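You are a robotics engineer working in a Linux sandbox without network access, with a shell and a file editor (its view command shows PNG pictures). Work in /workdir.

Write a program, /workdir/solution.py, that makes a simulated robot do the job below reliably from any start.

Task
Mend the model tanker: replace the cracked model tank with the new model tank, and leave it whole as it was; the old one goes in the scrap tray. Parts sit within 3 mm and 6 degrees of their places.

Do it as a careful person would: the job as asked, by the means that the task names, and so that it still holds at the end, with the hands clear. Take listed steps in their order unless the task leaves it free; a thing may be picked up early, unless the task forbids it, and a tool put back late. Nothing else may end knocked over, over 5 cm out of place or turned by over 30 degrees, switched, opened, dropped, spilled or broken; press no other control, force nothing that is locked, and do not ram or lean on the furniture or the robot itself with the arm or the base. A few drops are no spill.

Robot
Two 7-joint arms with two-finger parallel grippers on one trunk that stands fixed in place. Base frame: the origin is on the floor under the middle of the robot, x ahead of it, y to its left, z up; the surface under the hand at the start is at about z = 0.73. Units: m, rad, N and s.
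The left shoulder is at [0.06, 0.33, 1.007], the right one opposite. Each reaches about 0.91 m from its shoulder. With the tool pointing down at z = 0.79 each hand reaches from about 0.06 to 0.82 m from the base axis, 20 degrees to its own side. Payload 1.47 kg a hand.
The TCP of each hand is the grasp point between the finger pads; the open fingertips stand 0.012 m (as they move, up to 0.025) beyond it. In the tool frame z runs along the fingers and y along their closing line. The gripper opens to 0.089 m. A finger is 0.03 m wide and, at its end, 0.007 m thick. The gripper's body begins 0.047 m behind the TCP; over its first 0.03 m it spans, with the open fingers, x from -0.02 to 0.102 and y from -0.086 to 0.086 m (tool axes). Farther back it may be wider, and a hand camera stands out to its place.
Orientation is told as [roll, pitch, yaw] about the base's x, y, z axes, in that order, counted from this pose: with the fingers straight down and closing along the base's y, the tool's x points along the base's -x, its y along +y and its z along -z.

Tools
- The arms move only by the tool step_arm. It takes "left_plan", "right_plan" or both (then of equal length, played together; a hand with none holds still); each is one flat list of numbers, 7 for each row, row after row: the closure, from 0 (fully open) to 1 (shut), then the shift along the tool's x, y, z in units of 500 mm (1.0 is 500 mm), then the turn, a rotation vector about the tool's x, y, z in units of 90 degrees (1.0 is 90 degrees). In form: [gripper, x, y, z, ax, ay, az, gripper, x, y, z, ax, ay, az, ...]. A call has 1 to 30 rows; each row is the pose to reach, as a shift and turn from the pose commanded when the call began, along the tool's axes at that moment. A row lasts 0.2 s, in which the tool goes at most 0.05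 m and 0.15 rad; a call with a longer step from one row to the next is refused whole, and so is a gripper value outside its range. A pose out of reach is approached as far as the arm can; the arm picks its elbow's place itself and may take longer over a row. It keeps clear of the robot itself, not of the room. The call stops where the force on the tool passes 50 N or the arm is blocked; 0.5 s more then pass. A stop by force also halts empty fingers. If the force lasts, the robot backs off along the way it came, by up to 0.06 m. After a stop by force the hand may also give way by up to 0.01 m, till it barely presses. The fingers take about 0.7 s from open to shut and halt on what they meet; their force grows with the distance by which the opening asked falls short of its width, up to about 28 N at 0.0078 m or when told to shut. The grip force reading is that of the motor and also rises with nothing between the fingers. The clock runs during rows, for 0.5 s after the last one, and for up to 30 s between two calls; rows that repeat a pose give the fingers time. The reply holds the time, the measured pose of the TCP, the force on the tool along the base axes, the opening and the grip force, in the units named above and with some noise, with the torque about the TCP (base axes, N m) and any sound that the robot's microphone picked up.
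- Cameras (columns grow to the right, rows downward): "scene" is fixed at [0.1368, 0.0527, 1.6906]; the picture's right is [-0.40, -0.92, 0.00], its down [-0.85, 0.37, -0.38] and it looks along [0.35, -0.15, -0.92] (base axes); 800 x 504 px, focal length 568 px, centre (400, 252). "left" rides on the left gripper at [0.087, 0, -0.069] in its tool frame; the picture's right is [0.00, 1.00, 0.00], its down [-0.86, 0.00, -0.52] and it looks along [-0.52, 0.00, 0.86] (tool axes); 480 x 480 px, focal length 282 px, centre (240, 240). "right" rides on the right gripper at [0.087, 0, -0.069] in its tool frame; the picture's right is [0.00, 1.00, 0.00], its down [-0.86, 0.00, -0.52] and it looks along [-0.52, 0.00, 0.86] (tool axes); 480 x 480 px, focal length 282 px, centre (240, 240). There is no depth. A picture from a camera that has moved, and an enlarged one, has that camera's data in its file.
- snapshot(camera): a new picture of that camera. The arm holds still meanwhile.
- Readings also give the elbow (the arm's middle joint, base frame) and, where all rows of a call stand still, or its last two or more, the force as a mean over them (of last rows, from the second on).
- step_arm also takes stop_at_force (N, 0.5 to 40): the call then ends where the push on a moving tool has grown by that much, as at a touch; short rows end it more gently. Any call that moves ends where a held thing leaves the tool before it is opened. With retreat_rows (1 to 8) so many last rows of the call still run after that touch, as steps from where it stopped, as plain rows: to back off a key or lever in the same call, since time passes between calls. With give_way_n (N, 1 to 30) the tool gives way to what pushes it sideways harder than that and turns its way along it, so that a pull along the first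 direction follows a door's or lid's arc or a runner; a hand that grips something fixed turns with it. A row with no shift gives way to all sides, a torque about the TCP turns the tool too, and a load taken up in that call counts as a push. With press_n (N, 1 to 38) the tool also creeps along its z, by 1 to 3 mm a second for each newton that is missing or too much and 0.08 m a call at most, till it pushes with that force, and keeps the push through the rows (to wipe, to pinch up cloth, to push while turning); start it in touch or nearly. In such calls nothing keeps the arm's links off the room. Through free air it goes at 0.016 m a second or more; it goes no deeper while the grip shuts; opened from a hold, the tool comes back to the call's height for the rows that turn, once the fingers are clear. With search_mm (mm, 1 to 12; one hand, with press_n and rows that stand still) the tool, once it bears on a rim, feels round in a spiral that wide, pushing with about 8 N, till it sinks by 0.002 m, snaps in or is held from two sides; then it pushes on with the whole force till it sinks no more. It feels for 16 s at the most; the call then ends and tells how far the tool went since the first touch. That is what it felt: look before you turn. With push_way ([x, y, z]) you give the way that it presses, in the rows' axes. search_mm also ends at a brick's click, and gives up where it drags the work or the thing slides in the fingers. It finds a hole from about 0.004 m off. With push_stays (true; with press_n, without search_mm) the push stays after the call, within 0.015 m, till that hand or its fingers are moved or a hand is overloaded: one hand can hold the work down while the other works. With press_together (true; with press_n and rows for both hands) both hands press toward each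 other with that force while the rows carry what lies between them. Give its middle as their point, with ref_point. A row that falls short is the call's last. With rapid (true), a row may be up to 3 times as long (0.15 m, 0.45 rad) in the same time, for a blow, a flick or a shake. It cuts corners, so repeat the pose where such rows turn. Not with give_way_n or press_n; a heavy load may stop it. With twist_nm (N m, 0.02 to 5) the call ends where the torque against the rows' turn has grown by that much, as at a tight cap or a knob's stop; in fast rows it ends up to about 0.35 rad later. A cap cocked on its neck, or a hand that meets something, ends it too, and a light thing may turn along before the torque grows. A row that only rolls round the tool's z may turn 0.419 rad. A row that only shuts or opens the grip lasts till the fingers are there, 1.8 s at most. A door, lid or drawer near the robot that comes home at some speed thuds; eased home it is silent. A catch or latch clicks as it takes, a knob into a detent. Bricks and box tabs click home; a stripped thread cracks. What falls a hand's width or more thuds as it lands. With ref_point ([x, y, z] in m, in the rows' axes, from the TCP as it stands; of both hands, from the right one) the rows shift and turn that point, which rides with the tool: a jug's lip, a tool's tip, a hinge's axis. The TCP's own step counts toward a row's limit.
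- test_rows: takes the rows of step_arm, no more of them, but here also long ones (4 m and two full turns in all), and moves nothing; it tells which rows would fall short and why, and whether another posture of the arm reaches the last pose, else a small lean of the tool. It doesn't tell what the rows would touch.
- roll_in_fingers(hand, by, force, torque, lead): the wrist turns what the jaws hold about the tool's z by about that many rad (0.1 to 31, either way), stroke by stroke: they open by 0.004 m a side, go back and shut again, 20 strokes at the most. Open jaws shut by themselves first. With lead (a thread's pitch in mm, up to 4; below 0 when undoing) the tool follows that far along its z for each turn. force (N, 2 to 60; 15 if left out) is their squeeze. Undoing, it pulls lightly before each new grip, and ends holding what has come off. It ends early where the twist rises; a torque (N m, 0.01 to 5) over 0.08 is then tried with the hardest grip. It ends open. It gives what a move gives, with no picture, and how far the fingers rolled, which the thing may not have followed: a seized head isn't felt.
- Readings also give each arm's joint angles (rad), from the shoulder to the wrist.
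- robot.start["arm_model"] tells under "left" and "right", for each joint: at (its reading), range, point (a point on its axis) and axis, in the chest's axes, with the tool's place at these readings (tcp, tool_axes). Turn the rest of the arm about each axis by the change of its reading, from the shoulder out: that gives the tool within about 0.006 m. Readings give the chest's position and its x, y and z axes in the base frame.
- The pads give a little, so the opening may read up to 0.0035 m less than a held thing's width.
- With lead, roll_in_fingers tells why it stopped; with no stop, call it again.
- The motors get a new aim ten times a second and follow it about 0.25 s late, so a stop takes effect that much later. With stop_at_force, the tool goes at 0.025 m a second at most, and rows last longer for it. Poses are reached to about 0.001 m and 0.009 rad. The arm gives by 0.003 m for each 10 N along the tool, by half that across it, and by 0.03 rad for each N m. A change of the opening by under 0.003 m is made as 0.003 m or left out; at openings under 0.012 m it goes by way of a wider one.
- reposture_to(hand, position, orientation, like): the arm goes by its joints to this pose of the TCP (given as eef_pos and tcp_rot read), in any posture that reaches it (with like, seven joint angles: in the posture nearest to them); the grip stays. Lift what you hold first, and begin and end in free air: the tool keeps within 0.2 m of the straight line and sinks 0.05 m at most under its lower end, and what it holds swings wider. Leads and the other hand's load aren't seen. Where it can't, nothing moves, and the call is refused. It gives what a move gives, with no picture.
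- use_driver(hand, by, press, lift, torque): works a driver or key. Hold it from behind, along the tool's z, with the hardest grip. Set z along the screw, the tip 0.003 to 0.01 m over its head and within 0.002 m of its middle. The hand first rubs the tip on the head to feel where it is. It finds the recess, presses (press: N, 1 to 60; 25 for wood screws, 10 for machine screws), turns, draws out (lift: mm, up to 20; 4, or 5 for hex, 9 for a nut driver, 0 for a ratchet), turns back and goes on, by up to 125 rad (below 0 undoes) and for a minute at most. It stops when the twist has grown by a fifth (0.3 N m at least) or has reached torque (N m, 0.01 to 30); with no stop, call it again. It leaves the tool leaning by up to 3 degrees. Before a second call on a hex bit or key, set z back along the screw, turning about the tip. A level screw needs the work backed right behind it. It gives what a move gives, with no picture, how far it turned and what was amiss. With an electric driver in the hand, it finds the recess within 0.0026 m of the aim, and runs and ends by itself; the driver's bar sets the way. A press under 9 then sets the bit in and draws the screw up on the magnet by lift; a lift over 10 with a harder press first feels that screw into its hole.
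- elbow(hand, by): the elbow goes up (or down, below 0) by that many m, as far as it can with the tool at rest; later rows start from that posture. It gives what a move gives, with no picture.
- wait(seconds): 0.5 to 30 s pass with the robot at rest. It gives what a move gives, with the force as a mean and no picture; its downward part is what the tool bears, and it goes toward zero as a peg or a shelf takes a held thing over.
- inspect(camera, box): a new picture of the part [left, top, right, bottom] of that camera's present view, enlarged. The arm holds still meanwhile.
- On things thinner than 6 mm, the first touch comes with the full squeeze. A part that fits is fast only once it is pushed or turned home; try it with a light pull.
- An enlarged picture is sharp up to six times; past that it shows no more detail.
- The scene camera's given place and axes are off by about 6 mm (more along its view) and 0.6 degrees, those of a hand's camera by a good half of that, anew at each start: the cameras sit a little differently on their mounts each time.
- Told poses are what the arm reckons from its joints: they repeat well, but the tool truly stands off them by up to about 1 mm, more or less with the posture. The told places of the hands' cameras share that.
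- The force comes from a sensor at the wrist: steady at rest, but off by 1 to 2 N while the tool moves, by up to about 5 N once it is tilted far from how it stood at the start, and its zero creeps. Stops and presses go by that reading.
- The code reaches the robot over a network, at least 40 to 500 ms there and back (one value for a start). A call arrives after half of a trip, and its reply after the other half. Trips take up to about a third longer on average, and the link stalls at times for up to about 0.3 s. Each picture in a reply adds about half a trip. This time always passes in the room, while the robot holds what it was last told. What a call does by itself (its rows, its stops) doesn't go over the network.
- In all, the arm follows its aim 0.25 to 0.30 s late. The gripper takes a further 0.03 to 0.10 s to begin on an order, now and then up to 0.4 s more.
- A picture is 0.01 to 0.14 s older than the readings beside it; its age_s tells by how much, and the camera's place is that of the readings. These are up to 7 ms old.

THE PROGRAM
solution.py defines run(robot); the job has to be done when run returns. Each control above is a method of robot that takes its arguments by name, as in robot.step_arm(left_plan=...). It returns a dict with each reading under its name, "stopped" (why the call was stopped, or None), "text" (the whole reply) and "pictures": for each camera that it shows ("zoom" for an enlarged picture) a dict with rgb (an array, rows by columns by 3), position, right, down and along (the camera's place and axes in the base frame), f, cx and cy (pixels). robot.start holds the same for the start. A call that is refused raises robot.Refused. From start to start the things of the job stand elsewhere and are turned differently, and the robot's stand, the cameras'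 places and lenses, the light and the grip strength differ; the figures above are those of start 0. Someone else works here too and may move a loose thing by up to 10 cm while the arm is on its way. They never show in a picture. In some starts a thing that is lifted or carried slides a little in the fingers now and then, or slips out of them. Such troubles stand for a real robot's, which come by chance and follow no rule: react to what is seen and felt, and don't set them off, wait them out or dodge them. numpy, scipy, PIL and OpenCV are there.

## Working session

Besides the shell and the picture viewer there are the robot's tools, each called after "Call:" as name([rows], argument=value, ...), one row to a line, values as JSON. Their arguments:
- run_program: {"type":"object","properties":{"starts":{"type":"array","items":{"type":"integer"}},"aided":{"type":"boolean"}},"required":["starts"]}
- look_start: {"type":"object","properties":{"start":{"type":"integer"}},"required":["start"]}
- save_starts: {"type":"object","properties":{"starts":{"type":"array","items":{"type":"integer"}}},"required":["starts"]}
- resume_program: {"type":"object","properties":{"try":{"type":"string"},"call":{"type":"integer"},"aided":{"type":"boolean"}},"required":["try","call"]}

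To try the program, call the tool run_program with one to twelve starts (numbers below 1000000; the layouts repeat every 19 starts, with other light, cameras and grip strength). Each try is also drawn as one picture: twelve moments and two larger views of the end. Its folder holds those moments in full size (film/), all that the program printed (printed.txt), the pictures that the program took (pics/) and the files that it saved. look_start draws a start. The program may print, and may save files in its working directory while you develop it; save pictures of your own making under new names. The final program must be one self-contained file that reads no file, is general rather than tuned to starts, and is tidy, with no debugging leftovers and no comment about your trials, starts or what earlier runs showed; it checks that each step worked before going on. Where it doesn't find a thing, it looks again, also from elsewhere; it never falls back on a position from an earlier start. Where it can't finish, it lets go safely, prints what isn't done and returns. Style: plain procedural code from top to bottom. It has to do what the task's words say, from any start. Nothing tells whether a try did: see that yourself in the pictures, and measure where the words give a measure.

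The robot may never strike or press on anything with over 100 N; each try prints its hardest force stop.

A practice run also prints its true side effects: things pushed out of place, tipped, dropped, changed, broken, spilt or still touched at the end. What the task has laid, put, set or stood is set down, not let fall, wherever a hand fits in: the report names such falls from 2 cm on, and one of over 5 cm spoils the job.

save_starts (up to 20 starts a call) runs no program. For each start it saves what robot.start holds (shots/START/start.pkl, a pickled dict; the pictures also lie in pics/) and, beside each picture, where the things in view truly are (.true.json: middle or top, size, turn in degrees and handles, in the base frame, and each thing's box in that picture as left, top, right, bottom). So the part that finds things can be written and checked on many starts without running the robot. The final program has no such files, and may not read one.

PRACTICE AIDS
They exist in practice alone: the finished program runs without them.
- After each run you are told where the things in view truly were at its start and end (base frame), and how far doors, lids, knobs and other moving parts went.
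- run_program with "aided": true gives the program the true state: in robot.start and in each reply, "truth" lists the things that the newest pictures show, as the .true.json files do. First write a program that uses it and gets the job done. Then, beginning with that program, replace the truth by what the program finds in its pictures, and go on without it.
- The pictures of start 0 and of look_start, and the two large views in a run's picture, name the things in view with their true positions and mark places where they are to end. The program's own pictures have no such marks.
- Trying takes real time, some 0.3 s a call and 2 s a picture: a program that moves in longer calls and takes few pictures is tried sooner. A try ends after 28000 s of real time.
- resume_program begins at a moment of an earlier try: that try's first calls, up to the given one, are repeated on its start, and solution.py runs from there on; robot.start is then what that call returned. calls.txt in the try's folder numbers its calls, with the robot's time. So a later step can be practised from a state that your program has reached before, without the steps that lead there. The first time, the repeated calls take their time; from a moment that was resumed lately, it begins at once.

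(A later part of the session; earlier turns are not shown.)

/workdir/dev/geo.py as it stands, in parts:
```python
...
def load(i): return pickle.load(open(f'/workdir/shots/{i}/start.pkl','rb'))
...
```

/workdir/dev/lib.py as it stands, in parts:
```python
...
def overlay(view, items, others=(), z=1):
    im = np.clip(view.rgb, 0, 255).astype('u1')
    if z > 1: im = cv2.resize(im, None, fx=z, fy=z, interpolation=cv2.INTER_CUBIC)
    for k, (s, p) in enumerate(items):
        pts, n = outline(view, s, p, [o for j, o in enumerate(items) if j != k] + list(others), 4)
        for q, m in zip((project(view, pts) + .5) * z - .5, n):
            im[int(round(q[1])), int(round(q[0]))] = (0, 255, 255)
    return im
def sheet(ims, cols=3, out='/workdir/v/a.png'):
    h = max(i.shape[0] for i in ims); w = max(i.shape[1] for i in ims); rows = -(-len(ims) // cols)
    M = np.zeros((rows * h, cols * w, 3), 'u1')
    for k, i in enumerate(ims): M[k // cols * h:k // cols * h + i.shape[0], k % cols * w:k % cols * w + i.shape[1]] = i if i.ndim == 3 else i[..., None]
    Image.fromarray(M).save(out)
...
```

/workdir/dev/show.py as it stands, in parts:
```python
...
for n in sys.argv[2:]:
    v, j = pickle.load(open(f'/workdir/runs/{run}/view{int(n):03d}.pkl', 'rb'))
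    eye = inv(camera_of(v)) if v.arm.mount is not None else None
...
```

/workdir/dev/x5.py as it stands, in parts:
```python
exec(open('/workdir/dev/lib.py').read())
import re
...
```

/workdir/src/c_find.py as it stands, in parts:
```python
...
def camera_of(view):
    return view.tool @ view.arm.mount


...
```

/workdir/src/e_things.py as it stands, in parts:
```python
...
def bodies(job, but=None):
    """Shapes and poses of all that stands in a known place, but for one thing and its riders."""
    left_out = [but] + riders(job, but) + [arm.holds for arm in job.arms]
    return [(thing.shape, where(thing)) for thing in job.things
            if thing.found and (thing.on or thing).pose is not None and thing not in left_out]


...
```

```bash
cd /workdir; for s in 34 35 36 38; do grep -h "view\|==== push\|TROUBLE the fingers met" runs/029_start$s/log.txt | grep -B1 "push\|TROUBLE" | head -8 | cut -c1-60 | tr '\n' '|'; echo; done; grep -h "locate cracked" runs/029_start3[456]/log.txt | awk '$1>230' | cut -c1-130 | sed -n '1,3p;20,27p;60,66p'
```

```text
 235.8 view 23 c119| 235.8 ==== push cracked tank right [ 594.2 -291.7  778.5  -|--| 276.2 view 27 c132| 276.2 ==== push cracked tank right [ 594.3 -291.5  778.2  -|--| 307.4 view 31 c145| 307.4 ==== push cracked tank right [ 594.8 -291.4  778.1  -|
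 293.6 view 35 c133| 293.6 ==== push cracked tank right [ 599.1 -168.1  786.3   |--| 336.7 view 39 c146| 336.7 ==== push cracked tank right [ 559.3 -195.1  786.3  -|--| 382.9 view 43 c162| 382.9 ==== push cracked tank right [ 517.9 -192.8  785.8  -|
 450.3 view 47 c157| 450.3 ==== push cracked tank right [ 584.3 -465.4  773.8   |--| 512.2 view 51 c173| 512.2 ==== push cracked tank right [ 627.4 -459.5  778.5   |--| 562.7 view 55 c187| 562.7 ==== push cracked tank right [ 670.2 -456.6  773.2   |
 517.8 view 61 c251| 517.8 ==== push rear strap right [ 502.  -181.7  783.3   -0|--| 570.2 view 66 c266| 574.2 TROUBLE the fingers met something above the rear stra|--| 602.8 view 69 c279| 606.8 TROUBLE the fingers met something above the rear stra|
 235.8 locate cracked tank 0.68 [ 561.2 -289.4  753.   -89.4   50.9] ERR [ 0.5  0.3 -0.1] yaw -0.4 tilt 51
 276.2 locate cracked tank 0.68 [ 561.2 -289.1  752.5  -89.2   50.3] ERR [ 0.7  0.5 -0.4] yaw -0.2 tilt 51
 307.4 locate cracked tank 0.71 [ 561.7 -289.   752.5  -89.3   50.4] ERR [ 0.1  0.6 -0.5] yaw -0.3 tilt 51
 757.4 locate cracked tank 0.58 [ 493.9 -255.6  764.2  -97.6   90. ] ERR [-1.5  2.  -5.8] yaw 0.4 tilt 87
 773.2 locate cracked tank 0.31 [ 498.3 -252.7  765.1  -98.1   90. ] ERR [ 2.8  5.1 -4.9] yaw -0.1 tilt 87
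 777.4 locate cracked tank 0.36 [ 497.7 -250.9  764.5  -98.2   90. ] ERR [ 2.3  6.9 -5.5] yaw -0.2 tilt 87
 805.8 locate cracked tank 0.47 [ 498.  -252.6  763.8  -98.    90. ] ERR [-0.4  5.1 -6.2] yaw 0.0 tilt 87
 820.4 locate cracked tank 0.39 [ 501.2 -251.5  764.6  -98.3   90. ] ERR [ 2.8  6.3 -5.3] yaw -0.3 tilt 87
 848.0 locate cracked tank 0.50 [ 500.9 -255.   763.9  -98.3   90. ] ERR [ 0.5  2.8 -6.1] yaw -0.3 tilt 87
 855.3 locate cracked tank 0.61 [ 502.3 -256.1  766.7  -98.5   90. ] ERR [ 1.9  1.9 -3.3] yaw -0.5 tilt 87
 885.0 locate cracked tank 0.59 [ 501.5 -256.8  763.9  -98.2   90. ] ERR [-1.   1.  -6.1] yaw -0.2 tilt 87
1384.2 locate cracked tank 0.69 [ 423.3 -214.   767.8  166.8   90. ] ERR [ 0.4 -0.   1.8] yaw -0.2 tilt 88
1421.7 locate cracked tank 0.79 [ 411.7 -177.6  763.2  144.4   87.7] ERR [ 0.2  1.1 -1.7] yaw 0.4 tilt 88
1434.0 locate cracked tank 0.76 [ 410.7 -177.7  766.3  144.4   90. ] ERR [-0.8  1.   0.3] yaw 0.4 tilt 88
1463.3 locate cracked tank 0.80 [439.5 213.6 798.5  58.4  90.1] ERR [-0.1 -0.5 -0.5] yaw -50.6 tilt 90
1470.2 locate cracked tank 0.85 [439.9 214.1 798.8 -15.2  90. ] ERR [ 0.5  0.  -0.2] yaw 55.8 tilt 90
1495.5 locate cracked tank 0.94 [ 506.1 -307.1  742.5  -88.1    0.1] ERR [ 0.2 -0.1  0.2] yaw -0.1 tilt 0
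1724.9 locate cracked tank 0.78 [ 506.2 -305.7  742.8  -88.2    0.1] ERR [0.3 1.2 0.5] yaw -0.2 tilt 0
```

```bash
cd /workdir; cat > dev/show2.py <<'E'
exec(open('/workdir/dev/lib.py').read())
ims = []
for a in sys.argv[1:]:
    run, n = a.split(':')
    v, j = pickle.load(open(f'/workdir/runs/{run}/view{int(n):03d}.pkl', 'rb'))
    eye = inv(camera_of(v))
    items = [(s, eye @ p) for s, p in bodies(j) + v.own[1:]]
    im = overlay(v, items, [(s, eye @ p) for s, p in v.own[:1]])
    cv2.putText(im, a[4:], (5, 470), 0, .7, (255, 0, 255), 2); ims.append(im)
sheet(ims, min(3, len(ims)))
E
python dev/show2.py 029_start34:25 029_start35:37 029_start35:49 029_start36:49 029_start38:63 029_start38:69
```

```text
(no output)
```

View /workdir/v/a.png

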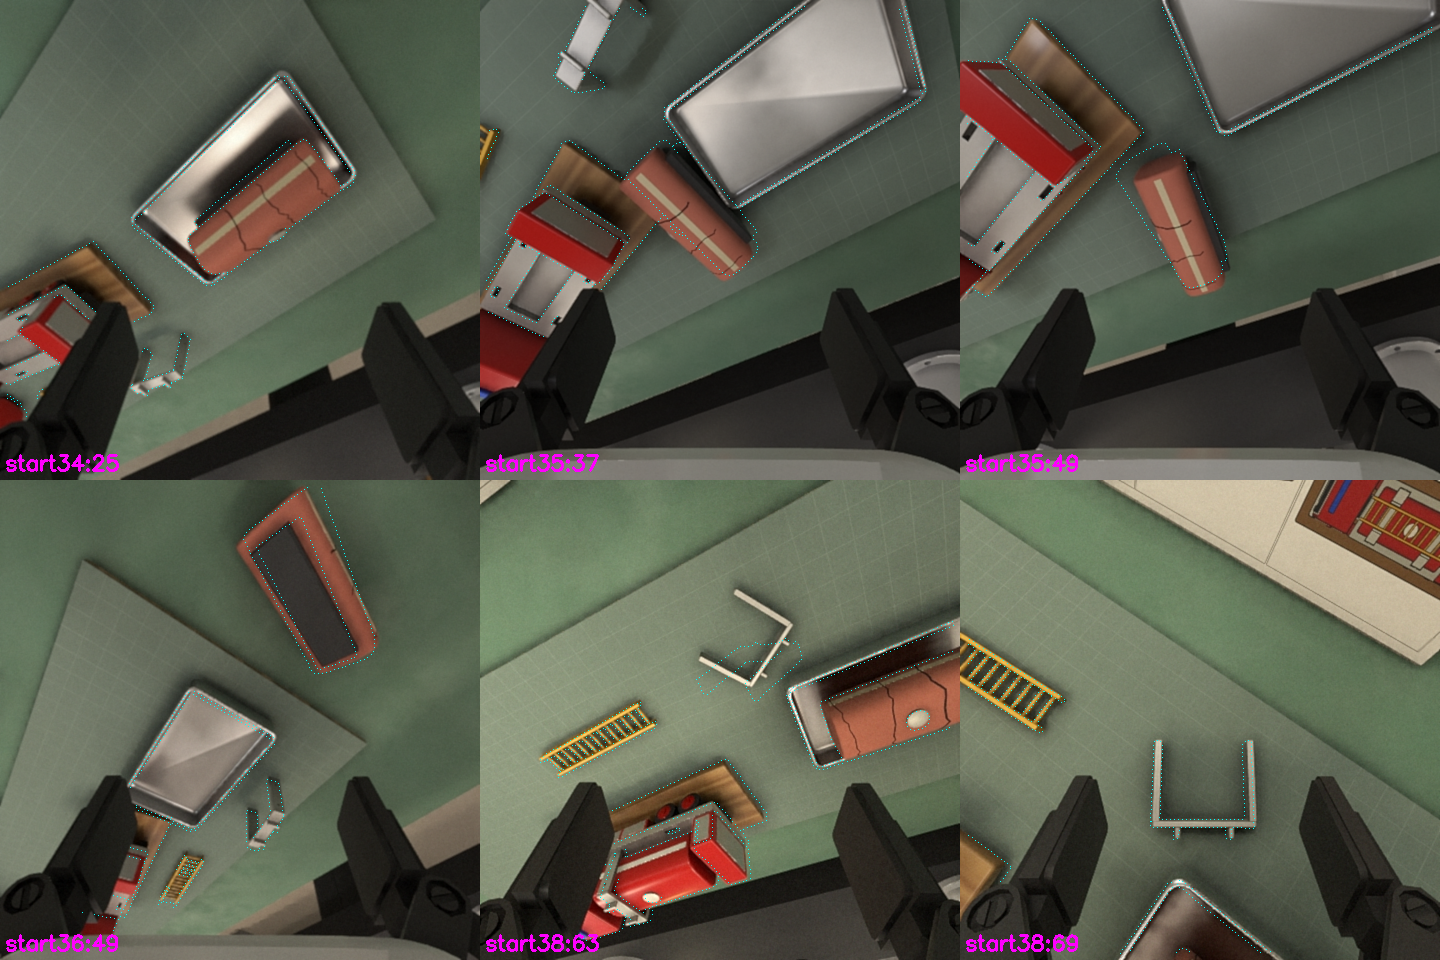

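```bash
cd /workdir && ls && ls src dev && wc -l src/*.py && ls runs | tail -20
```

```text
dev
pics
runs
shots
solution.py
src
src_bak1
src_bak2
start0
v
dev:
ba.npy
ba.py
ba1.npy
base.py
build.py
col.py
ed.py
fing.py
geo.py
lib.py
mont.py
montp.py
o_collect.py
o_drag.py
o_drop.py
o_hold.py
rect.py
show.py
show2.py
sum.sh
t0.py
t1.py
t10.py
t11.py
t12.py
t13.py
t14.py
t15.py
t16.py
t2.py
t3.py
t4.py
t5.py
t6.py
t7.py
t8.py
t9.py
vis0.py
x1.py
x2.py
x3.py
x4.py
x5.py

src:
a_shapes.py
b_vision.py
c_find.py
d_arms.py
e_things.py
f_plan.py
g_hands.py
h_run.py
z_dev.py
  208 src/a_shapes.py
  114 src/b_vision.py
  211 src/c_find.py
  193 src/d_arms.py
  263 src/e_things.py
  173 src/f_plan.py
  386 src/g_hands.py
   67 src/h_run.py
   48 src/z_dev.py
 1663 total
026_start24
026_start25
026_start26
026_start27
026_start28
026_start29
026_start30
026_start31
027_start10
027_start2
028_start10
028_start2
029_start32
029_start33
029_start34
029_start35
029_start36
029_start37
029_start38
029_start39
```

```bash
cd /workdir && cat src/a_shapes.py src/b_vision.py
```

```text
"""Mend the model tanker: swap its cracked tank for the new one.

The ladder and the two straps are taken off and stood on the board, the cracked
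tank goes into the scrap tray, the new tank into the pocket of the deck, and the
straps and the ladder go back. Things are found by their colours in the pictures
of the hand cameras and measured by fitting their outlines to the edges there.

Lengths are in mm, angles in rad, and poses are 4 x 4 matrices.
"""
import itertools
import re
from types import SimpleNamespace as Record

import cv2
import numpy as np
from numpy.linalg import inv, norm
from scipy.ndimage import gaussian_filter1d
from scipy.spatial import cKDTree
from scipy.spatial.transform import Rotation


# ---------------------------------------------------------------------------
# Poses
# ---------------------------------------------------------------------------

def frame(shift=(0, 0, 0), turn=(0, 0, 0)):
    """The pose with this position and rotation vector."""
    pose = np.eye(4)
    pose[:3, :3] = Rotation.from_rotvec(turn).as_matrix()
    pose[:3, 3] = shift
    return pose


def change(start, end):
    """Shift and rotation vector (six numbers) from one pose to another, in the first one's axes."""
    step = inv(start) @ end
    return np.r_[step[:3, 3], Rotation.from_matrix(step[:3, :3]).as_rotvec()]


def moved(pose, step):
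    """The pose after a step of six numbers in its own axes."""
    return pose @ frame(step[:3], step[3:])


def raised(pose, by):
    return frame((0, 0, by)) @ pose


def apply(pose, points):
    return points @ pose[:3, :3].T + pose[:3, 3]


def apply_each(poses, points):
    return points @ np.swapaxes(poses[..., :3, :3], -1, -2) + poses[..., None, :3, 3]


def wrap(angle):
    return (angle + np.pi) % (2 * np.pi) - np.pi


def agree(one, other, shift, turn):
    """Whether two poses differ by less than this shift and this turn."""
    step = change(one, other)
    return norm(step[:3]) < shift and norm(step[3:]) < turn


def squared(pose):
    """The pose with its steepest axis made vertical."""
    axis = np.argmax(abs(pose[2, :3]))
    lean = np.cross(pose[:3, axis] * np.sign(pose[2, axis]), (0, 0, 1))
    return pose @ frame(turn=lean @ pose[:3, :3])


EITHER_END = [np.eye(4), frame(turn=(0, 0, np.pi))]
POINT_DOWN = np.diag([-1.0, 1.0, -1.0, 1.0])


# ---------------------------------------------------------------------------
# Shapes: each is a list of convex solids, with z up from its foot and x along the tanker
# ---------------------------------------------------------------------------

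RUNG = 10
DIRECTIONS = np.array([d for d in itertools.product(range(-2, 3), repeat=3) if max(map(abs, d)) == 2], float)
DIRECTIONS /= norm(DIRECTIONS, axis=1, keepdims=True)


def solid(points, colour, traced=True):
    """The hull of some points. One that isn't traced only hides what lies behind it."""
    return Record(points=points, colour=colour, traced=traced, extent=(points @ DIRECTIONS.T).max(0))


def pair(points, colour, traced=True):
    """A solid and its mirror image on the other side."""
    return [solid(points * [1, side, 1], colour, traced) for side in (1, -1)]


def rounded(points, radius):
    return (np.array(points, float)[:, None] + DIRECTIONS * radius).reshape(-1, 3)


def box(xs, ys, zs, radius=0):
    corners = np.array(list(itertools.product(*[(low + radius, high - radius) for low, high in (xs, ys, zs)])), float)
    return rounded(corners, radius) if radius else corners


def lattice(xs, ys, zs, step=8):
    """Points that fill a box."""
    axes = [np.linspace(low, high, int(np.ceil((high - low) / step)) + 1) for low, high in (xs, ys, zs)]
    return np.stack(np.meshgrid(*axes), axis=-1).reshape(-1, 3)


def disc(radius, z, count=24):
    around = np.arange(count) * 2 * np.pi / count
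    return np.c_[radius * np.cos(around), radius * np.sin(around), np.full(count, z)]


def plate(half_x, half_y, radius, zs):
    """A flat box with rounded corners."""
    return (box((radius - half_x, half_x - radius), (radius - half_y, half_y - radius), zs)[:, None]
            + disc(radius, 0, 16)).reshape(-1, 3)


def chassis_shape():
    cab_side = [(-124.9, 47), (-124.9, 70.7), (-116.7, 94.2), (-73.2, 94.2), (-73.2, 47)]
    shape = [solid(box((-147.6, 111.6), (-50, 50), (0, 13), 1.2), 'wood'),
             solid(box((-131, 74), (-36.5, 36.5), (14, 40)), 'black', traced=False),
             solid(box((-66, 90), (-36, 36), (41, 51)), 'deck'),
             solid(box((-50.5, 50.5), (-15.6, 15.6), (51.02, 51.03)), 'shade'),
             solid(rounded([(x, y, z) for x, z in cab_side for y in (-31.7, 31.7)], 3), 'red'),
             solid(box((-109.7, -101.1), (-21.9, 21.9), (95.8, 102.8), 2.1), 'blue'),
             solid(box((66.2, 90.1), (-34.9, 34.9), (50.9, 85.4), 2.6), 'red')]
    for x in (-36, 36):
        shape += pair(box((x - 7.4, x + 7.4), (27.2, 31.6), (51.02, 51.03)), 'black')
    shape += pair(box((-125.1, -72.9), (34.8, 34.9), (60.8, 66.4)), 'white')
    return shape + pair(box((70.2, 86.4), (35, 35.1), (54, 81.3)), 'white')


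def tank_shape(colour):
    circle = disc(1, 0, 48)[:, :2]
    section = np.sign(circle) * abs(circle) ** 0.55
    body = [np.c_[np.full(48, end * x), section * (27 - inset, 21.1 - inset) + (0, 27.8)]
            for end in (-1, 1) for x, inset in ((57.4, 0), (59.2, 0.75), (59.9, 2.5))]
    cap = [disc(8, 48.6), disc(8, 51.2), disc(4.8, 52.6), disc(0.5, 53.4)]
    return [solid(np.vstack(body), colour), solid(np.vstack(cap), 'white'),
            solid(box((-50.1, 50.1), (-15, 15), (0, 7)), 'black')]


def strap_shape():
    return ([solid(box((-6.9, 6.9), (-31.15, 31.15), (49.4, 52.9), 0.8), 'silver')]
            + pair(box((-6.9, 6.9), (27.5, 31.15), (0, 49.4)), 'silver')
            + pair(box((-6.8, 6.8), (14.8, 17.4), (51.9, 59.4), 0.7), 'silver'))


def ladder_shape():
    rung = np.vstack([disc(1.2, y, 12) for y in (-12, 12)])[:, [0, 2, 1]]
    return (pair(box((-65.8, 65.8), (11.1, 14), (0, 9.8), 0.45), 'yellow')
            + [solid(rung + (x, 0, 5.1), 'yellow') for x in range(-60, 61, RUNG)])


def tray_shape():
    rim = [(-79, 48.2, 22.4), (79, 48.2, 22.4)], [(83.2, -44, 22.4), (83.2, 44, 22.4)]
    return ([solid(rounded(bar, 1.6) * (side, side, 1), 'tin') for bar in rim for side in (1, -1)]
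            + [solid(plate(80, 45, 6, (0, 4)), 'tin', traced=False)])


def tip_depth(opening):
    """How far the fingertips stand beyond the TCP; they swing on links."""
    return np.sqrt(55 ** 2 - (opening / 2 - 9) ** 2) - 30


def gripper_shape(opening):
    """Fingers, their links and the gripper's body, in the tool frame."""
    tip = np.array([0, opening / 2, tip_depth(opening)])
    pad = plate(14.3, 18.5, 1.7, (0.17, 1.88))[:, [0, 2, 1]] + tip - (0, 0, 18.5)
    back = plate(16.55, 18, 2.6, (1.88, 6.93))[:, [0, 2, 1]] + tip - (0, 0, 18)
    rib = box((-10.05, 10.05), (6.93, 12.8), (-45, -12.6)) + tip
    inner = np.vstack([box((-19, 19), (2, 19), (-60, -42)) + tip, box((-19, 19), (10, 70), (-80, -70))])
    outer = np.vstack([box((-10, 10), (8, 19), (-60, -42)), box((-10, 10), (35, 55), (-75, -57))]) + tip
    return (pair(pad, 'black') + pair(back, 'black') + pair(rib, 'black')
            + pair(inner, 'black', traced=False) + pair(outer, 'black', traced=False)
            + [solid(box((-20, 20), (-60, 60), (-80, -46)), 'white', traced=False)])


def gripper_points(opening):
    """Points on all that could bump into something: fingers, links, camera and wrist."""
    tip = np.array([0, opening / 2, tip_depth(opening)])
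    half = np.vstack([lattice((-16.5, 16.5), (0, 7), (-36, 0), 12) + tip,
                      lattice((-10, 10), (13, 13), (-13, -13)) + tip,
                      lattice((-19, 19), (2, 22), (-42, -42)) + tip,
                      lattice((-12, 12), (22, 42), (-55, -55)) + tip,
                      lattice((-20, 20), (0, 70), (-47, -47), 12),
                      lattice((20, 104), (0, 30), (-47, -47), 12),
                      lattice((112, 112), (0, 30), (-90, -60), 15),
                      lattice((-48, 48), (0, 48), (-190, -90), 50)])
    return np.vstack([half, half * (1, -1, 1)])


def corners_of(shape):
    return np.vstack([part.points for part in shape])


def ray_lengths(part, origins, rays):
    """How many times its own length each ray goes before it enters a solid; inf where it misses."""
    slope = rays @ DIRECTIONS.T
    length = (part.extent - origins @ DIRECTIONS.T) / np.where(abs(slope) < 1e-12, 1e-12, slope)
    enter = np.where(slope < -1e-12, length, -np.inf).max(1)
    leave = np.where(slope >= -1e-12, length, np.inf).min(1)
    return np.where((enter <= leave) & (leave > 0), enter, np.inf)


# ---------------------------------------------------------------------------
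# Measuring a pose from the edges in a picture
# ---------------------------------------------------------------------------

def project(view, points):
    """Pixels of points that are given in the camera's axes."""
    return points[..., :2] / np.maximum(points[..., 2:], 1) * view.f + view.centre


def sample(image, pixels):
    pixels = pixels.astype(np.float32)
    return cv2.remap(image, pixels[..., 0], pixels[..., 1], cv2.INTER_LINEAR)


def outline(view, shape, pose, others, spacing=6):
    """Points on the visible outlines of a shape (camera axes), and the outward normals in the picture.

    The pose and those of the others, pairs of shape and pose, are in the camera's axes.
    """
    points, normals, owners = [], [], []
    for index, part in enumerate(shape):
        corners = apply(pose, part.points)
        if not part.traced or corners[:, 2].min() < 10:
            continue
        hull = cv2.convexHull(project(view, corners).astype(np.float32), returnPoints=False)[:, 0]
        corners = corners[np.r_[hull, hull[0]]]
        pixels = project(view, corners)
        sides = np.diff(pixels, axis=0)
        run = np.r_[0, np.cumsum(norm(sides, axis=1))]
        at = np.arange(spacing / 2, run[-1], spacing)
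        rays = np.c_[corners[:, :2], np.ones(len(corners))] / corners[:, 2:]
        x, y, nearness = (np.interp(at, run, column) for column in rays.T)
        along = sides[np.searchsorted(run, at) - 1]
        points += list(np.c_[x, y, np.ones(len(at))] / nearness[:, None])
        normals += list(along[:, ::-1] * (1, -1) / norm(along, axis=1, keepdims=True))
        owners += [index] * len(at)
    points, normals, owners = np.reshape(points, (-1, 3)), np.reshape(normals, (-1, 2)), np.array(owners, int)
    pixels = project(view, points)
    keep = ((pixels > 6) & (pixels < np.array(view.rgb.shape[1::-1]) - 7)).all(1)
    colours = np.array([part.colour for part in shape])[owners]
    aside = np.c_[normals, np.zeros(len(points))] * points[:, 2:] * 2 / view.f
    for other_shape, other_pose in [(shape, pose)] + others:
        back = inv(other_pose)
        for index, part in enumerate(other_shape):
            test = np.flatnonzero(keep & ((owners != index) | (other_shape is not shape)))
            outer, inner = ((ray_lengths(part, back[:3, 3], (points[test] + side * aside[test]) @ back[:3, :3].T) - 1)
                            * points[test, 2] for side in (1, -1))
            blends_in = (colours[test] == part.colour) & (outer < 12)
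            keep[test] = (np.minimum(outer, inner) > -2) & ~blends_in
    return points[keep], normals[keep]


def edge_evidence(view, shape, pose, others, reach=26):
    """For each outline point: how a step of the pose moves it along its normal, and the
    offsets (mm) and strengths of the picture's edges there, and the size of a pixel."""
    points, normals = outline(view, shape, pose, others)
    if len(points) == 0:
        return np.zeros((0, 6)), np.zeros((0, 2 * reach + 1)), np.zeros((0, 2 * reach + 1)), np.zeros(0)
    steps = np.arange(-reach - 4, reach + 5.0)
    lines = project(view, points)[:, None] + normals[:, None] * steps[:, None]
    along = normals[:, None, ::-1] * (1, -1)
    profiles = np.mean([sample(view.rgb, lines + along * k) for k in range(-2, 3)], axis=0)
    slope = norm(gaussian_filter1d(profiles, 1.0, axis=1, order=1), axis=2)
    before, here, after = slope[:, 3:-5], slope[:, 4:-4], slope[:, 5:-3]
    peak = (here > before) & (here >= after) & (here > 2.5)
    offsets = steps[4:-4] + np.clip(0.5 * (before - after) / (before - 2 * here + after - 1e-9), -0.5, 0.5)
    pixel = points[:, 2] / view.f
    push = np.c_[normals, -(normals * points[:, :2]).sum(1) / points[:, 2]] @ pose[:3, :3]
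    levers = np.c_[push, np.cross(apply(inv(pose), points), push)]
    return levers, offsets * pixel[:, None], np.where(peak, here / (here + 12), 0), pixel


def best_grid_step(levers, strengths, pixel, spread):
    """The step in the three freest directions that brings most of the outline onto edges."""
    sway = spread * np.sqrt((levers ** 2).mean(0))
    freest = np.argsort(-sway)[:3]
    steps = np.zeros((15 ** 3, 6))
    steps[:, freest] = np.array(list(itertools.product(np.linspace(-2, 2, 15), repeat=3))) * spread[freest]
    cell = max(1.0, 0.17 * sway.max() / np.median(pixel))
    strengths = np.pad(np.minimum(gaussian_filter1d(strengths, cell, axis=1) * cell * 2.5, 0.7), ((0, 0), (1, 1)))
    width = strengths.shape[1]
    columns = np.clip(np.rint(steps @ levers.T / pixel).astype(int) + width // 2, 0, width - 1)
    score = strengths[np.arange(len(pixel)), columns].mean(1)
    return steps[np.argmax(score * (1 - 0.01 * ((steps / spread) ** 2).sum(1)))]


def fit(shape, guess, spread, cameras, leeway=0.3):
    """The pose near the guess that suits the edges best, and the share of the outline found on edges.

    spread: how far the guess may be off, as six numbers in its own axes.
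    cameras: for each picture its view, its pose and what else stands there (shapes and poses).
    leeway: how near to an edge a point of the outline has to be to count as on it.
    """
    pose, spread = guess, np.array(spread, float)
    for stage, slack in enumerate((1.2, 0.8, 0.4, 0.25)):
        evidence = [edge_evidence(view, shape, inv(eye) @ pose, [(s, inv(eye) @ p) for s, p in others])
                    for view, eye, others in cameras]
        levers, offsets, strengths, pixel = (np.concatenate(column) for column in zip(*evidence))
        if len(pixel) < 15:
            return guess, 0.0
        step = best_grid_step(levers, strengths, pixel, spread) if stage == 0 else np.zeros(6)
        rows = np.arange(len(pixel))
        for width in np.geomspace(slack, slack / 2, 4):
            width = np.maximum(width, 0.7 * pixel)
            weights = strengths * np.exp(-0.5 * ((offsets - (levers @ step)[:, None]) / width[:, None]) ** 2)
            chosen = weights.argmax(1)
            weighted = levers.T * weights[rows, chosen] / (2 * width) ** 2
            step = np.linalg.solve(weighted @ levers + np.diag(spread ** -2),
                                   weighted @ offsets[rows, chosen] - change(guess, pose) / spread ** 2)
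        pose = moved(pose, step)
    on_edge = (strengths > 0) & (abs(offsets - (levers @ step)[:, None]) < np.maximum(0.8 * pixel, leeway)[:, None])
    return pose, on_edge.any(1).mean()
```

```bash
cd /workdir && cat src/c_find.py src/d_arms.py
```

```text
# ---------------------------------------------------------------------------
# Finding things by their colours
# ---------------------------------------------------------------------------

# Ranges of hue (degrees), saturation and lightness, counted from the board's own colour.
COLOURS = {'red': ((-30, 7), (0.36, 9), (-9, 9)),
           'pink': ((4, 38), (0.4, 0.95), (-9, 9)),
           'wood': ((12, 48), (0.25, 0.7), (-1, 0.4)),
           'yellow': ((46, 88), (0.35, 9), (-9, 9)),
           'blue': ((-130, -65), (0.25, 9), (-9, 9)),
           'silver': ((-95, 5), (0.07, 0.3), (-0.3, 9)),
           'tin': ((-100, 0), (0.07, 0.3), (-1, 9)),
           'board': ((-999, 999), (-1, 0.07), (-0.8, 0.4))}
LOOKALIKES = {'red': ['red'], 'pink': ['wood'], 'yellow': [], 'silver': ['silver', 'tin', 'deck', 'shade', 'white']}
CELL = 4.0
GROUND = np.stack(np.meshgrid(np.arange(200, 1000, CELL), np.arange(-650, 650, CELL), indexing='ij'), axis=-1)


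def camera_of(view):
    return view.tool @ view.arm.mount


def pixels_of(view, points):
    return project(view, apply(inv(camera_of(view)), points))


def uncovered(view, bodies, colours=None):
    """0 where the picture shows one of these shapes at its pose (in one of these colours), else 1."""
    mask = np.ones(view.rgb.shape[:2], np.float32)
    solids = [(apply(pose, part.points), part.colour) for shape, pose in bodies for part in shape]
    for points, colour in sorted(solids, key=lambda placed: placed[0][:, 2].max()):
        corners = apply(inv(camera_of(view)), points)
        if corners[:, 2].min() > 1:
            hull = cv2.convexHull(np.rint(project(view, corners)).astype(np.int32))
            cv2.fillConvexPoly(mask, hull, float(colours is not None and colour not in colours))
    return cv2.erode(mask, np.ones((5, 5), np.uint8))


def sort_colours(view, level):
    """Gives the view a map for each colour. The board's tint is followed from picture to picture."""
    logs = np.log(cv2.GaussianBlur(view.rgb, (0, 0), 1.0) + 6)
    tints = np.dstack([logs[..., 0] - logs[..., 1], logs[..., 1] - logs[..., 2], logs.mean(2)])
    middle = GROUND[50:150:2, 90:-90:2]
    pixels = pixels_of(view, np.dstack([middle, np.full(middle.shape[:2], level)]))
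    seen = sample(tints, pixels)[sample(uncovered(view, view.own), pixels) > 0.99]
    if view.arm.tint is None:
        view.arm.tint = np.median(seen, axis=0)
    for _ in range(4):
        alike = seen[norm(seen[:, :2] - view.arm.tint[:2], axis=1) < 0.045]
        if len(alike) > 100:
            view.arm.tint = np.median(alike, axis=0)
    red, yellow, light = np.moveaxis(tints - view.arm.tint, 2, 0)
    saturation = np.hypot(red, yellow)
    measures = np.degrees(np.arctan2(yellow, red)), saturation, light
    view.colours = {}
    for name, ranges in COLOURS.items():
        shares = [np.clip(np.minimum(value - low, high - value) / blur + 0.5, 0, 1)
                  for value, (low, high), blur in zip(measures, ranges, (8, 0.25 * saturation + 0.01, 0.15))]
        view.colours[name] = np.prod(shares, axis=0).astype(np.float32)


def ground_map(views, masks, colour, ground, height):
    """How much of a colour the pictures show at these places, all taken to lie at one height."""
    total, count = 0, 1e-6
    for view, mask in zip(views, masks):
        pixels = pixels_of(view, np.dstack([ground, np.full(ground.shape[:2], height)]))
        blur = 1.5 * view.f / max(camera_of(view)[2, 3] - height, 100)
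        total = total + sample(cv2.GaussianBlur(view.colours[colour] * mask, (0, 0), blur), pixels)
        count = count + sample(mask, pixels)
    return total / np.maximum(count, 1)


def top_view(shape):
    """A grid of points over an upright shape, dropped onto it, and the colour met by each."""
    corners = corners_of(shape)
    axes = [np.arange(low - 10, high + 10, 2.3) for low, high in zip(corners.min(0)[:2], corners.max(0))]
    points = np.array(list(itertools.product(*axes, [200.0])))
    drops = np.array([ray_lengths(part, points, np.array([[0, 0, -1.0]])) for part in shape])
    met = np.isfinite(drops.min(0))
    points[met, 2] -= drops.min(0)[met]
    return points, np.where(met, np.array([part.colour for part in shape])[drops.argmin(0)], '')


def colour_marks(shape):
    """For each telling colour of a shape: points that show it from above, and points around them that don't."""
    points, colours = top_view(shape)
    marks = {}
    for colour in sorted(set(colours) & set(COLOURS)):
        inside = points[colours == colour]
        gap, nearest = cKDTree(inside[:, :2]).query(points[:, :2])
        around = np.c_[points[:, :2], inside[nearest, 2]][(gap > 4) & (gap < 10)]
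        marks[colour] = [np.random.default_rng(0).permutation(group)[:60] for group in (inside, around)]
    return marks


def scan(marks, views, masks, level, ground, count):
    """The likeliest upright poses, on this part of the ground, of the thing with these marks."""
    edge = 45
    rows, columns = ground.shape[:2]
    maps, best, best_yaw = {}, np.full((rows, columns), -1.0), np.zeros((rows, columns))
    for yaw in np.radians(np.arange(0, 360, 5)):
        score = np.zeros((rows, columns), np.float32)
        for colour, groups in marks.items():
            for points, sign in zip(groups, (1, -1)):
                for x, y, z in np.rint(apply(frame(turn=(0, 0, yaw)), points) / (CELL, CELL, 8)).astype(int):
                    if (colour, z) not in maps:
                        maps[colour, z] = np.pad(ground_map(views, masks, colour, ground, level + 8 * z), edge)
                    score += maps[colour, z][edge + x:edge + x + rows, edge + y:edge + y + columns] * (sign / len(points))
        best_yaw[score > best] = yaw
        best = np.maximum(best, score)
    poses, top = [], best.max()
    while len(poses) < count and best.max() > max(0.6 * top, 0.05):
        cell = np.unravel_index(best.argmax(), best.shape)
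        poses.append(frame((*ground[cell], level), (0, 0, best_yaw[cell])))
        best[norm(ground - ground[cell], axis=2) < 14] = -1
    return poses


def skin_of(shape):
    """Points spread over a shape's faces, and for each of DIRECTIONS how much each of them shows
    from there; that counts negative on faces that don't have the main colour."""
    corners = corners_of(shape)
    points = np.random.default_rng(0).uniform(corners.min(0) - 1, corners.max(0) + 1, (25000, 3))
    heights = np.array([points @ DIRECTIONS.T - part.extent for part in shape])
    nearest = heights.max(2).argmin(0)
    heights = heights[nearest, np.arange(len(points))]
    chosen = np.flatnonzero((heights.max(1) > 0) & (heights.max(1) < 0.6))[:720]
    points, normals = points[chosen], DIRECTIONS[heights[chosen].argmax(1)]
    signs = np.array([1 if part.colour == shape[0].colour else -1 for part in shape])[nearest[chosen]]
    unhidden = [np.all([np.isinf(ray_lengths(part, points, way[None])) for part in shape], axis=0) for way in DIRECTIONS]
    return points - normals, np.maximum(DIRECTIONS @ normals.T, 0) * unhidden * signs


def signs_of(colour, view, others, area):
    """A map of what speaks for a part of this colour in an area of the ground, and what against it."""
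    eye, pixels = camera_of(view), np.indices(view.rgb.shape[1::-1]).T
    rays = np.dstack([(pixels - view.centre) / view.f, np.ones(pixels.shape[:2])]) @ eye[:3, :3].T
    within = area[cells_of(eye[:3, 3] + rays * (TABLE - eye[2, 3]) / np.minimum(rays[..., 2:], -0.01))]
    shown = view.colours[colour] * (0.2 + 0.8 * uncovered(view, others, LOOKALIKES[colour]))
    return (shown - 0.15 - 0.4 * view.colours['board']) * uncovered(view, view.own) * within


def tumble_search(shape, views, images, ground, heights):
    """Poses of a part that may lie any way up on this ground, the likeliest first.

    Random poses are nudged about and thinned out by the signs that the images show on their faces,
    and by whether they rest on what stands there, at these heights.
    """
    random, (surface, showing) = np.random.default_rng(0), skin_of(shape)

    def signs_at(points, blur):
        return [sample(cv2.GaussianBlur(image, (0, 0), blur), pixels_of(view, points)) for view, image in zip(views, images)]

    def merit(poses, blur):
        points = apply_each(poses, surface[::blur ** 2])
        gaps = (points[..., 2] - heights[cells_of(points)]).min(1)
        total = -abs(gaps - np.clip(gaps, -4, 18)) / 50
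        for view, signs in zip(views, signs_at(points, blur)):
            sight = (camera_of(view)[:3, 3] - points[:, :1]) @ poses[:, :3, :3]
            total += np.mean(signs * showing[(sight[:, 0] @ DIRECTIONS.T).argmax(1), ::blur ** 2], axis=1)
        return total

    def nudged(poses, size):
        steps, pivots = np.tile(np.eye(4), (len(poses), 1, 1)), random.choice(surface, len(poses))
        amounts = random.standard_t(2, (len(poses), 6)) * (random.random((len(poses), 6)) < 0.35) * size
        steps[:, :3, :3] = Rotation.from_rotvec(0.04 * amounts[:, 3:]).as_matrix()
        steps[:, :3, 3] = pivots - apply_each(steps, pivots[:, None])[:, 0] + amounts[:, :3]
        return poses @ steps

    count = 30000
    places = np.c_[random.choice(ground, 10 ** 6), np.full(10 ** 6, TABLE + 70)] + random.uniform(-1, 1, (10 ** 6, 3)) * (2, 2, 70)
    odds = np.maximum(sum(signs_at(places.reshape(1000, -1, 3), 1)).ravel().astype(float), 1e-3) ** 3
    yaws = Rotation.from_rotvec(random.uniform(-np.pi, np.pi, (count, 1)) * (0, 0, 1))
    leans = Rotation.from_rotvec(random.normal(0, 0.4, (count, 3)) * random.integers(0, 2, (count, 1)))
    poses = np.tile(np.eye(4), (count, 1, 1))
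    poses[:, :3, :3] = (leans * yaws * Rotation.create_group('O')[random.integers(0, 24, count)]).as_matrix()
    poses[:, :3, 3] = (random.choice(places, count, p=odds / odds.sum())
                       - apply_each(poses, random.choice(surface, (count, 1)))[:, 0])
    for count, rounds, size in ((2000, 25, 3), (500, 50, 2), (80, 80, 1)):
        merits = merit(poses, size)
        best = np.argsort(-merits)[:count]
        poses, merits = poses[best], merits[best]
        for _ in range(rounds):
            trials = nudged(poses, size)
            gains = merit(trials, size) - merits
            poses[gains > 0], merits = trials[gains > 0], merits + np.maximum(gains, 0)
    log('   merits', np.sort(merits)[::-1][:40:4])  #DEV
    return poses[np.argsort(-merits)]


def likeness(shape, pose, cameras):
    """The share of a shape that shows its proper colours, less half the share of its surroundings that does."""
    totals, counts = np.zeros(2), np.zeros(2)
    for view, eye, others in cameras:
        corners = project(view, apply(inv(eye) @ pose, corners_of(shape)))
        low, high = np.clip([corners.min(0) - 12, corners.max(0) + 12], 0, view.rgb.shape[0] - 1)
        pixels = np.random.default_rng(0).uniform(low, high, (900, 2))
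        rays = np.c_[(pixels - view.centre) / view.f, np.ones(len(pixels))]
        depths = [ray_lengths(part, back[:3, 3], rays @ back[:3, :3].T)
                  for parts, back in [(s, inv(p) @ eye) for s, p in [(shape, pose)] + others] for part in parts]
        first = np.where(np.isfinite(np.min(depths, axis=0)), np.argmin(depths, axis=0), -1)
        area = np.prod(high - low) / len(pixels)
        for colour in {part.colour for part in shape} & set(COLOURS):
            shown = sample(view.colours[colour], pixels[None])[0]
            inside = np.isin(first, [index for index, part in enumerate(shape) if part.colour == colour])
            totals += area * np.array([shown[inside].sum(), shown[first < 0].sum()])
            counts += area * np.array([inside.sum(), (first < 0).sum()])
    inside, around = totals / np.maximum(counts, 150)
    return inside - around / 2


# ---------------------------------------------------------------------------
# Arms and cameras. Here and below, a step that fails raises RuntimeError.
# ---------------------------------------------------------------------------

FULLY_OPEN = 89.0
REACH = 636
ROW_UNITS = np.array([500, 500, 500, np.pi / 2, np.pi / 2, np.pi / 2])


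def tool_pose(reply, name):
    turn = Rotation.from_euler('xyz', reply[name + '_tcp_rot']).as_rotvec()
    return frame(np.multiply(reply[name + '_eef_pos'], 1000), turn) @ POINT_DOWN


def camera_pose(picture):
    axes = np.c_[picture['right'], picture['down'], picture['along']]
    return frame(np.multiply(picture['position'], 1000), Rotation.from_matrix(axes).as_rotvec())


def new_arm(start, name, heard):
    """pose is the tool's measured pose and aim the commanded one; told_mount and mount are the
    camera's told and true places on the tool; twist is the angle of the upper arm about itself."""
    pose = tool_pose(start, name)
    mount = inv(pose) @ camera_pose(start['pictures'][name])
    shoulder = np.add(start['chest position'], start['arm_model'][name]['point'][0]) * 1000
    return Record(name=name, side=np.sign(shoulder[1]), shoulder=shoulder, on=None, pose=pose, aim=pose,
                  opening=start[name + '_opening'] * 1000, asked=FULLY_OPEN, holds=None, grasp=None, heard=heard,
                  force=np.zeros(3), told_mount=mount, mount=None, looks=1, tint=None, resting=False,
                  twist=0, outmost=np.inf)


def wrist_of(pose):
    return pose[..., :3, 3] - 247 * pose[..., :3, 2]


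def stretch(arm, pose):
    """The distance from shoulder to wrist joint with the tool at this pose; the arm is straight at 649."""
    way, axis = wrist_of(pose) - arm.shoulder, pose[..., :3, 2]
    return np.hypot(norm(np.cross(way, axis), axis=-1) - 76, (way * axis).sum(-1))


def bearing(arm, pose):
    """The direction of the wrist from the shoulder."""
    way = wrist_of(pose) - arm.shoulder
    return np.arctan2(way[..., 1], way[..., 0])


def wrist_turn(arm, pose):
    """The angle of the last joint: 0 with the camera on the far side, and never to pass through pi."""
    return wrap(np.arctan2(-pose[..., 0, 1], pose[..., 1, 1]) + np.pi - bearing(arm, pose))


def hand_pose(position, camera_side, lean=0.0):
    """Fingers down, the camera toward the bearing camera_side, and leaning so that it looks more steeply."""
    return frame(position, (0, 0, camera_side + np.pi)) @ frame(turn=(0, lean, 0)) @ POINT_DOWN


def drawn_in(arm, pose, limit=REACH):
    """The pose, shifted toward the shoulder if it needs more stretch than this."""
    while stretch(arm, pose) > limit:
        pose = frame(np.r_[arm.shoulder[:2] - pose[:2, 3], 0] / 400) @ pose
    return pose


def withdrawn(pose, by):
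    """The tool drawn up as steeply as it can be without a finger nearing what lies between them."""
    up = np.array([0, 0, 1]) - pose[2, 1] * pose[:3, 1]
    return frame(by * up / norm(up)) @ pose


def poses_between(arm, start, end, pace):
    """The rows of a way that is as straight as the reach allows, turning the way round that the wrist allows."""
    swing = wrist_turn(arm, end) + bearing(arm, end) - wrist_turn(arm, start) - bearing(arm, start)
    lean = change(frame(turn=(0, 0, swing)) @ start, end)[3:]
    shift = end[:3, 3] - start[:3, 3]
    count = int(max(norm(shift) / pace, (abs(swing) + norm(lean)) / min(0.13, 0.02 * pace))) + 1
    limit = max(REACH, stretch(arm, start), stretch(arm, end)) + 0.5
    poses = []
    for share in np.arange(1, count + 1) / count:
        pose = frame(turn=(0, 0, swing * share)) @ start @ frame(turn=lean * share)
        pose[:3, 3] = start[:3, 3] + shift * share
        poses.append(drawn_in(arm, pose, limit))
    return poses


def has_reached(arm, target, slack):
    """Whether the tool is at the target, but for some slack and for what the arm gives under its load."""
    slack += 1.3 * norm(arm.force)
    return agree(arm.pose, target, slack, slack / 90)


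def listen(arm, reply):
    """Notes the sounds of the straps' catches: a snap as one takes, a pop as one lets go."""
    for line in reply['text'].splitlines():
        if line.startswith('heard'):
            arm.heard += re.findall('snap|pop', line)


def take_readings(arm, reply):
    arm.pose = tool_pose(reply, arm.name)
    arm.force = np.array(reply[arm.name + '_wrist_force'])
    arm.opening = reply[arm.name + '_opening'] * 1000
    arm.twist = reply[arm.name + '_joint angles'][2]
    listen(arm, reply)
    trace(arm, reply)  #DEV
    if reply['stopped'] or not has_reached(arm, arm.aim, 4):
        arm.aim = arm.pose


def play(robot, arm, poses, **options):
    """Runs the rows. Tells whether they ended at a touch that was asked for."""
    arm.resting = False
    for first in range(0, len(poses), 24):
        batch = poses[first:first + 24]
        closure = np.clip(1 - arm.asked / FULLY_OPEN, 0, 1)
        rows = [np.r_[closure, change(arm.aim, pose) / ROW_UNITS] for pose in batch]
        reply = robot.step_arm(**{arm.name + '_plan': np.concatenate(rows).tolist()}, **options)
        arm.aim = batch[-1]
        take_readings(arm, reply)
        if arm.holds and (arm.opening < max(arm.grasp.width - 5, 0.5) or 'left the' in (reply['stopped'] or '')):
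            lost, arm.holds = arm.holds, None
            lost.pose, lost.on, lost.found = arm.pose @ lost.pose, None, False
            raise RuntimeError(f'the {lost.name} slipped out of the fingers')
        if reply['stopped']:
            if options and 'as was asked' in reply['stopped']:
                return True
            raise RuntimeError(reply['stopped'])
        if not has_reached(arm, batch[-1], 8):
            raise RuntimeError(f'the {arm.name} hand fell short of its aim')
    return False


def move(robot, arm, *targets, pace=40, **options):
    """Goes in straight lines through the targets, by at most pace in a row."""
    poses = []
    for start, end in zip((arm.aim,) + targets, targets):
        poses += poses_between(arm, start, end, pace)
    return play(robot, arm, poses, **options)


def set_opening(robot, arm, opening):
    arm.asked = min(opening, FULLY_OPEN)
    play(robot, arm, [arm.aim])


def go_by_joints(robot, arm, pose):
    """Goes to a posture with the elbow straight above the arm, and so clear of the walls."""
    like = [-arm.side * bearing(arm, pose), 0, 0, 1.74, 0, 1.42, arm.side * wrist_turn(arm, pose)]
    reply = robot.reposture_to(hand=arm.name, position=(pose[:3, 3] / 1000).tolist(), like=np.array(like).tolist(),
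                               orientation=Rotation.from_matrix((pose @ POINT_DOWN)[:3, :3]).as_euler('xyz').tolist())
    arm.aim = pose
    take_readings(arm, reply)


def picture_view(arm, picture):
    """own: the shapes and poses of the gripper and of what it holds."""
    tool = camera_pose(picture) @ inv(arm.told_mount)
    held = [(arm.holds.shape, tool @ arm.holds.pose)] if arm.holds else []
    return Record(rgb=picture['rgb'].astype(np.float32), f=picture['f'], arm=arm, tool=tool,
                  centre=np.array([picture['cx'], picture['cy']]) - 0.5,
                  own=[(gripper_shape(arm.opening), tool)] + held)


def snapshot(robot, arm):
    """A picture of the hand's camera. The place told with it is finer than the tool's own reading."""
    reply = robot.snapshot(camera=arm.name)
    if 'heard' in reply['text']: log('SNAPSHOT', reply['text'])  #DEV
    picture = reply['pictures'][arm.name]
    arm.looks += 1
    told = inv(arm.pose) @ camera_pose(picture)
    arm.told_mount = moved(arm.told_mount, change(arm.told_mount, told) / arm.looks)
    view = picture_view(arm, picture)
    arm.aim = moved(arm.aim, change(arm.aim, view.tool) / 2)
    keep(view)  #DEV
    return view


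def calibrate(robot, arm):
    """Finds how the camera truly sits on the gripper, from the outlines of the open fingers."""
    views = [snapshot(robot, arm)]
    for part in ([0, 245, 200, 445], [280, 245, 480, 445]):
        views.append(picture_view(arm, robot.inspect(camera=arm.name, box=part)['pictures']['zoom']))
    fingers = [solid(apply(inv(arm.told_mount), part.points), part.colour, part.traced)
               for part in gripper_shape(arm.opening)]
    offset, support = np.eye(4), 0
    for spread, chosen in (((4, 4, 7), views[:1]), ((2, 2, 3), views[:1]), ((2, 2, 2), views[1:])):
        offset, support = fit(fingers, offset, spread + (0.006,) * 3, [(view, np.eye(4), []) for view in chosen])
    log('calibrate', arm.name, deg(change(np.eye(4), inv(offset))), round(support, 2))  #DEV
    if support < 0.5:
        raise RuntimeError(f'the {arm.name} camera does not show the fingers clearly')
    arm.mount = arm.told_mount @ inv(offset)
```

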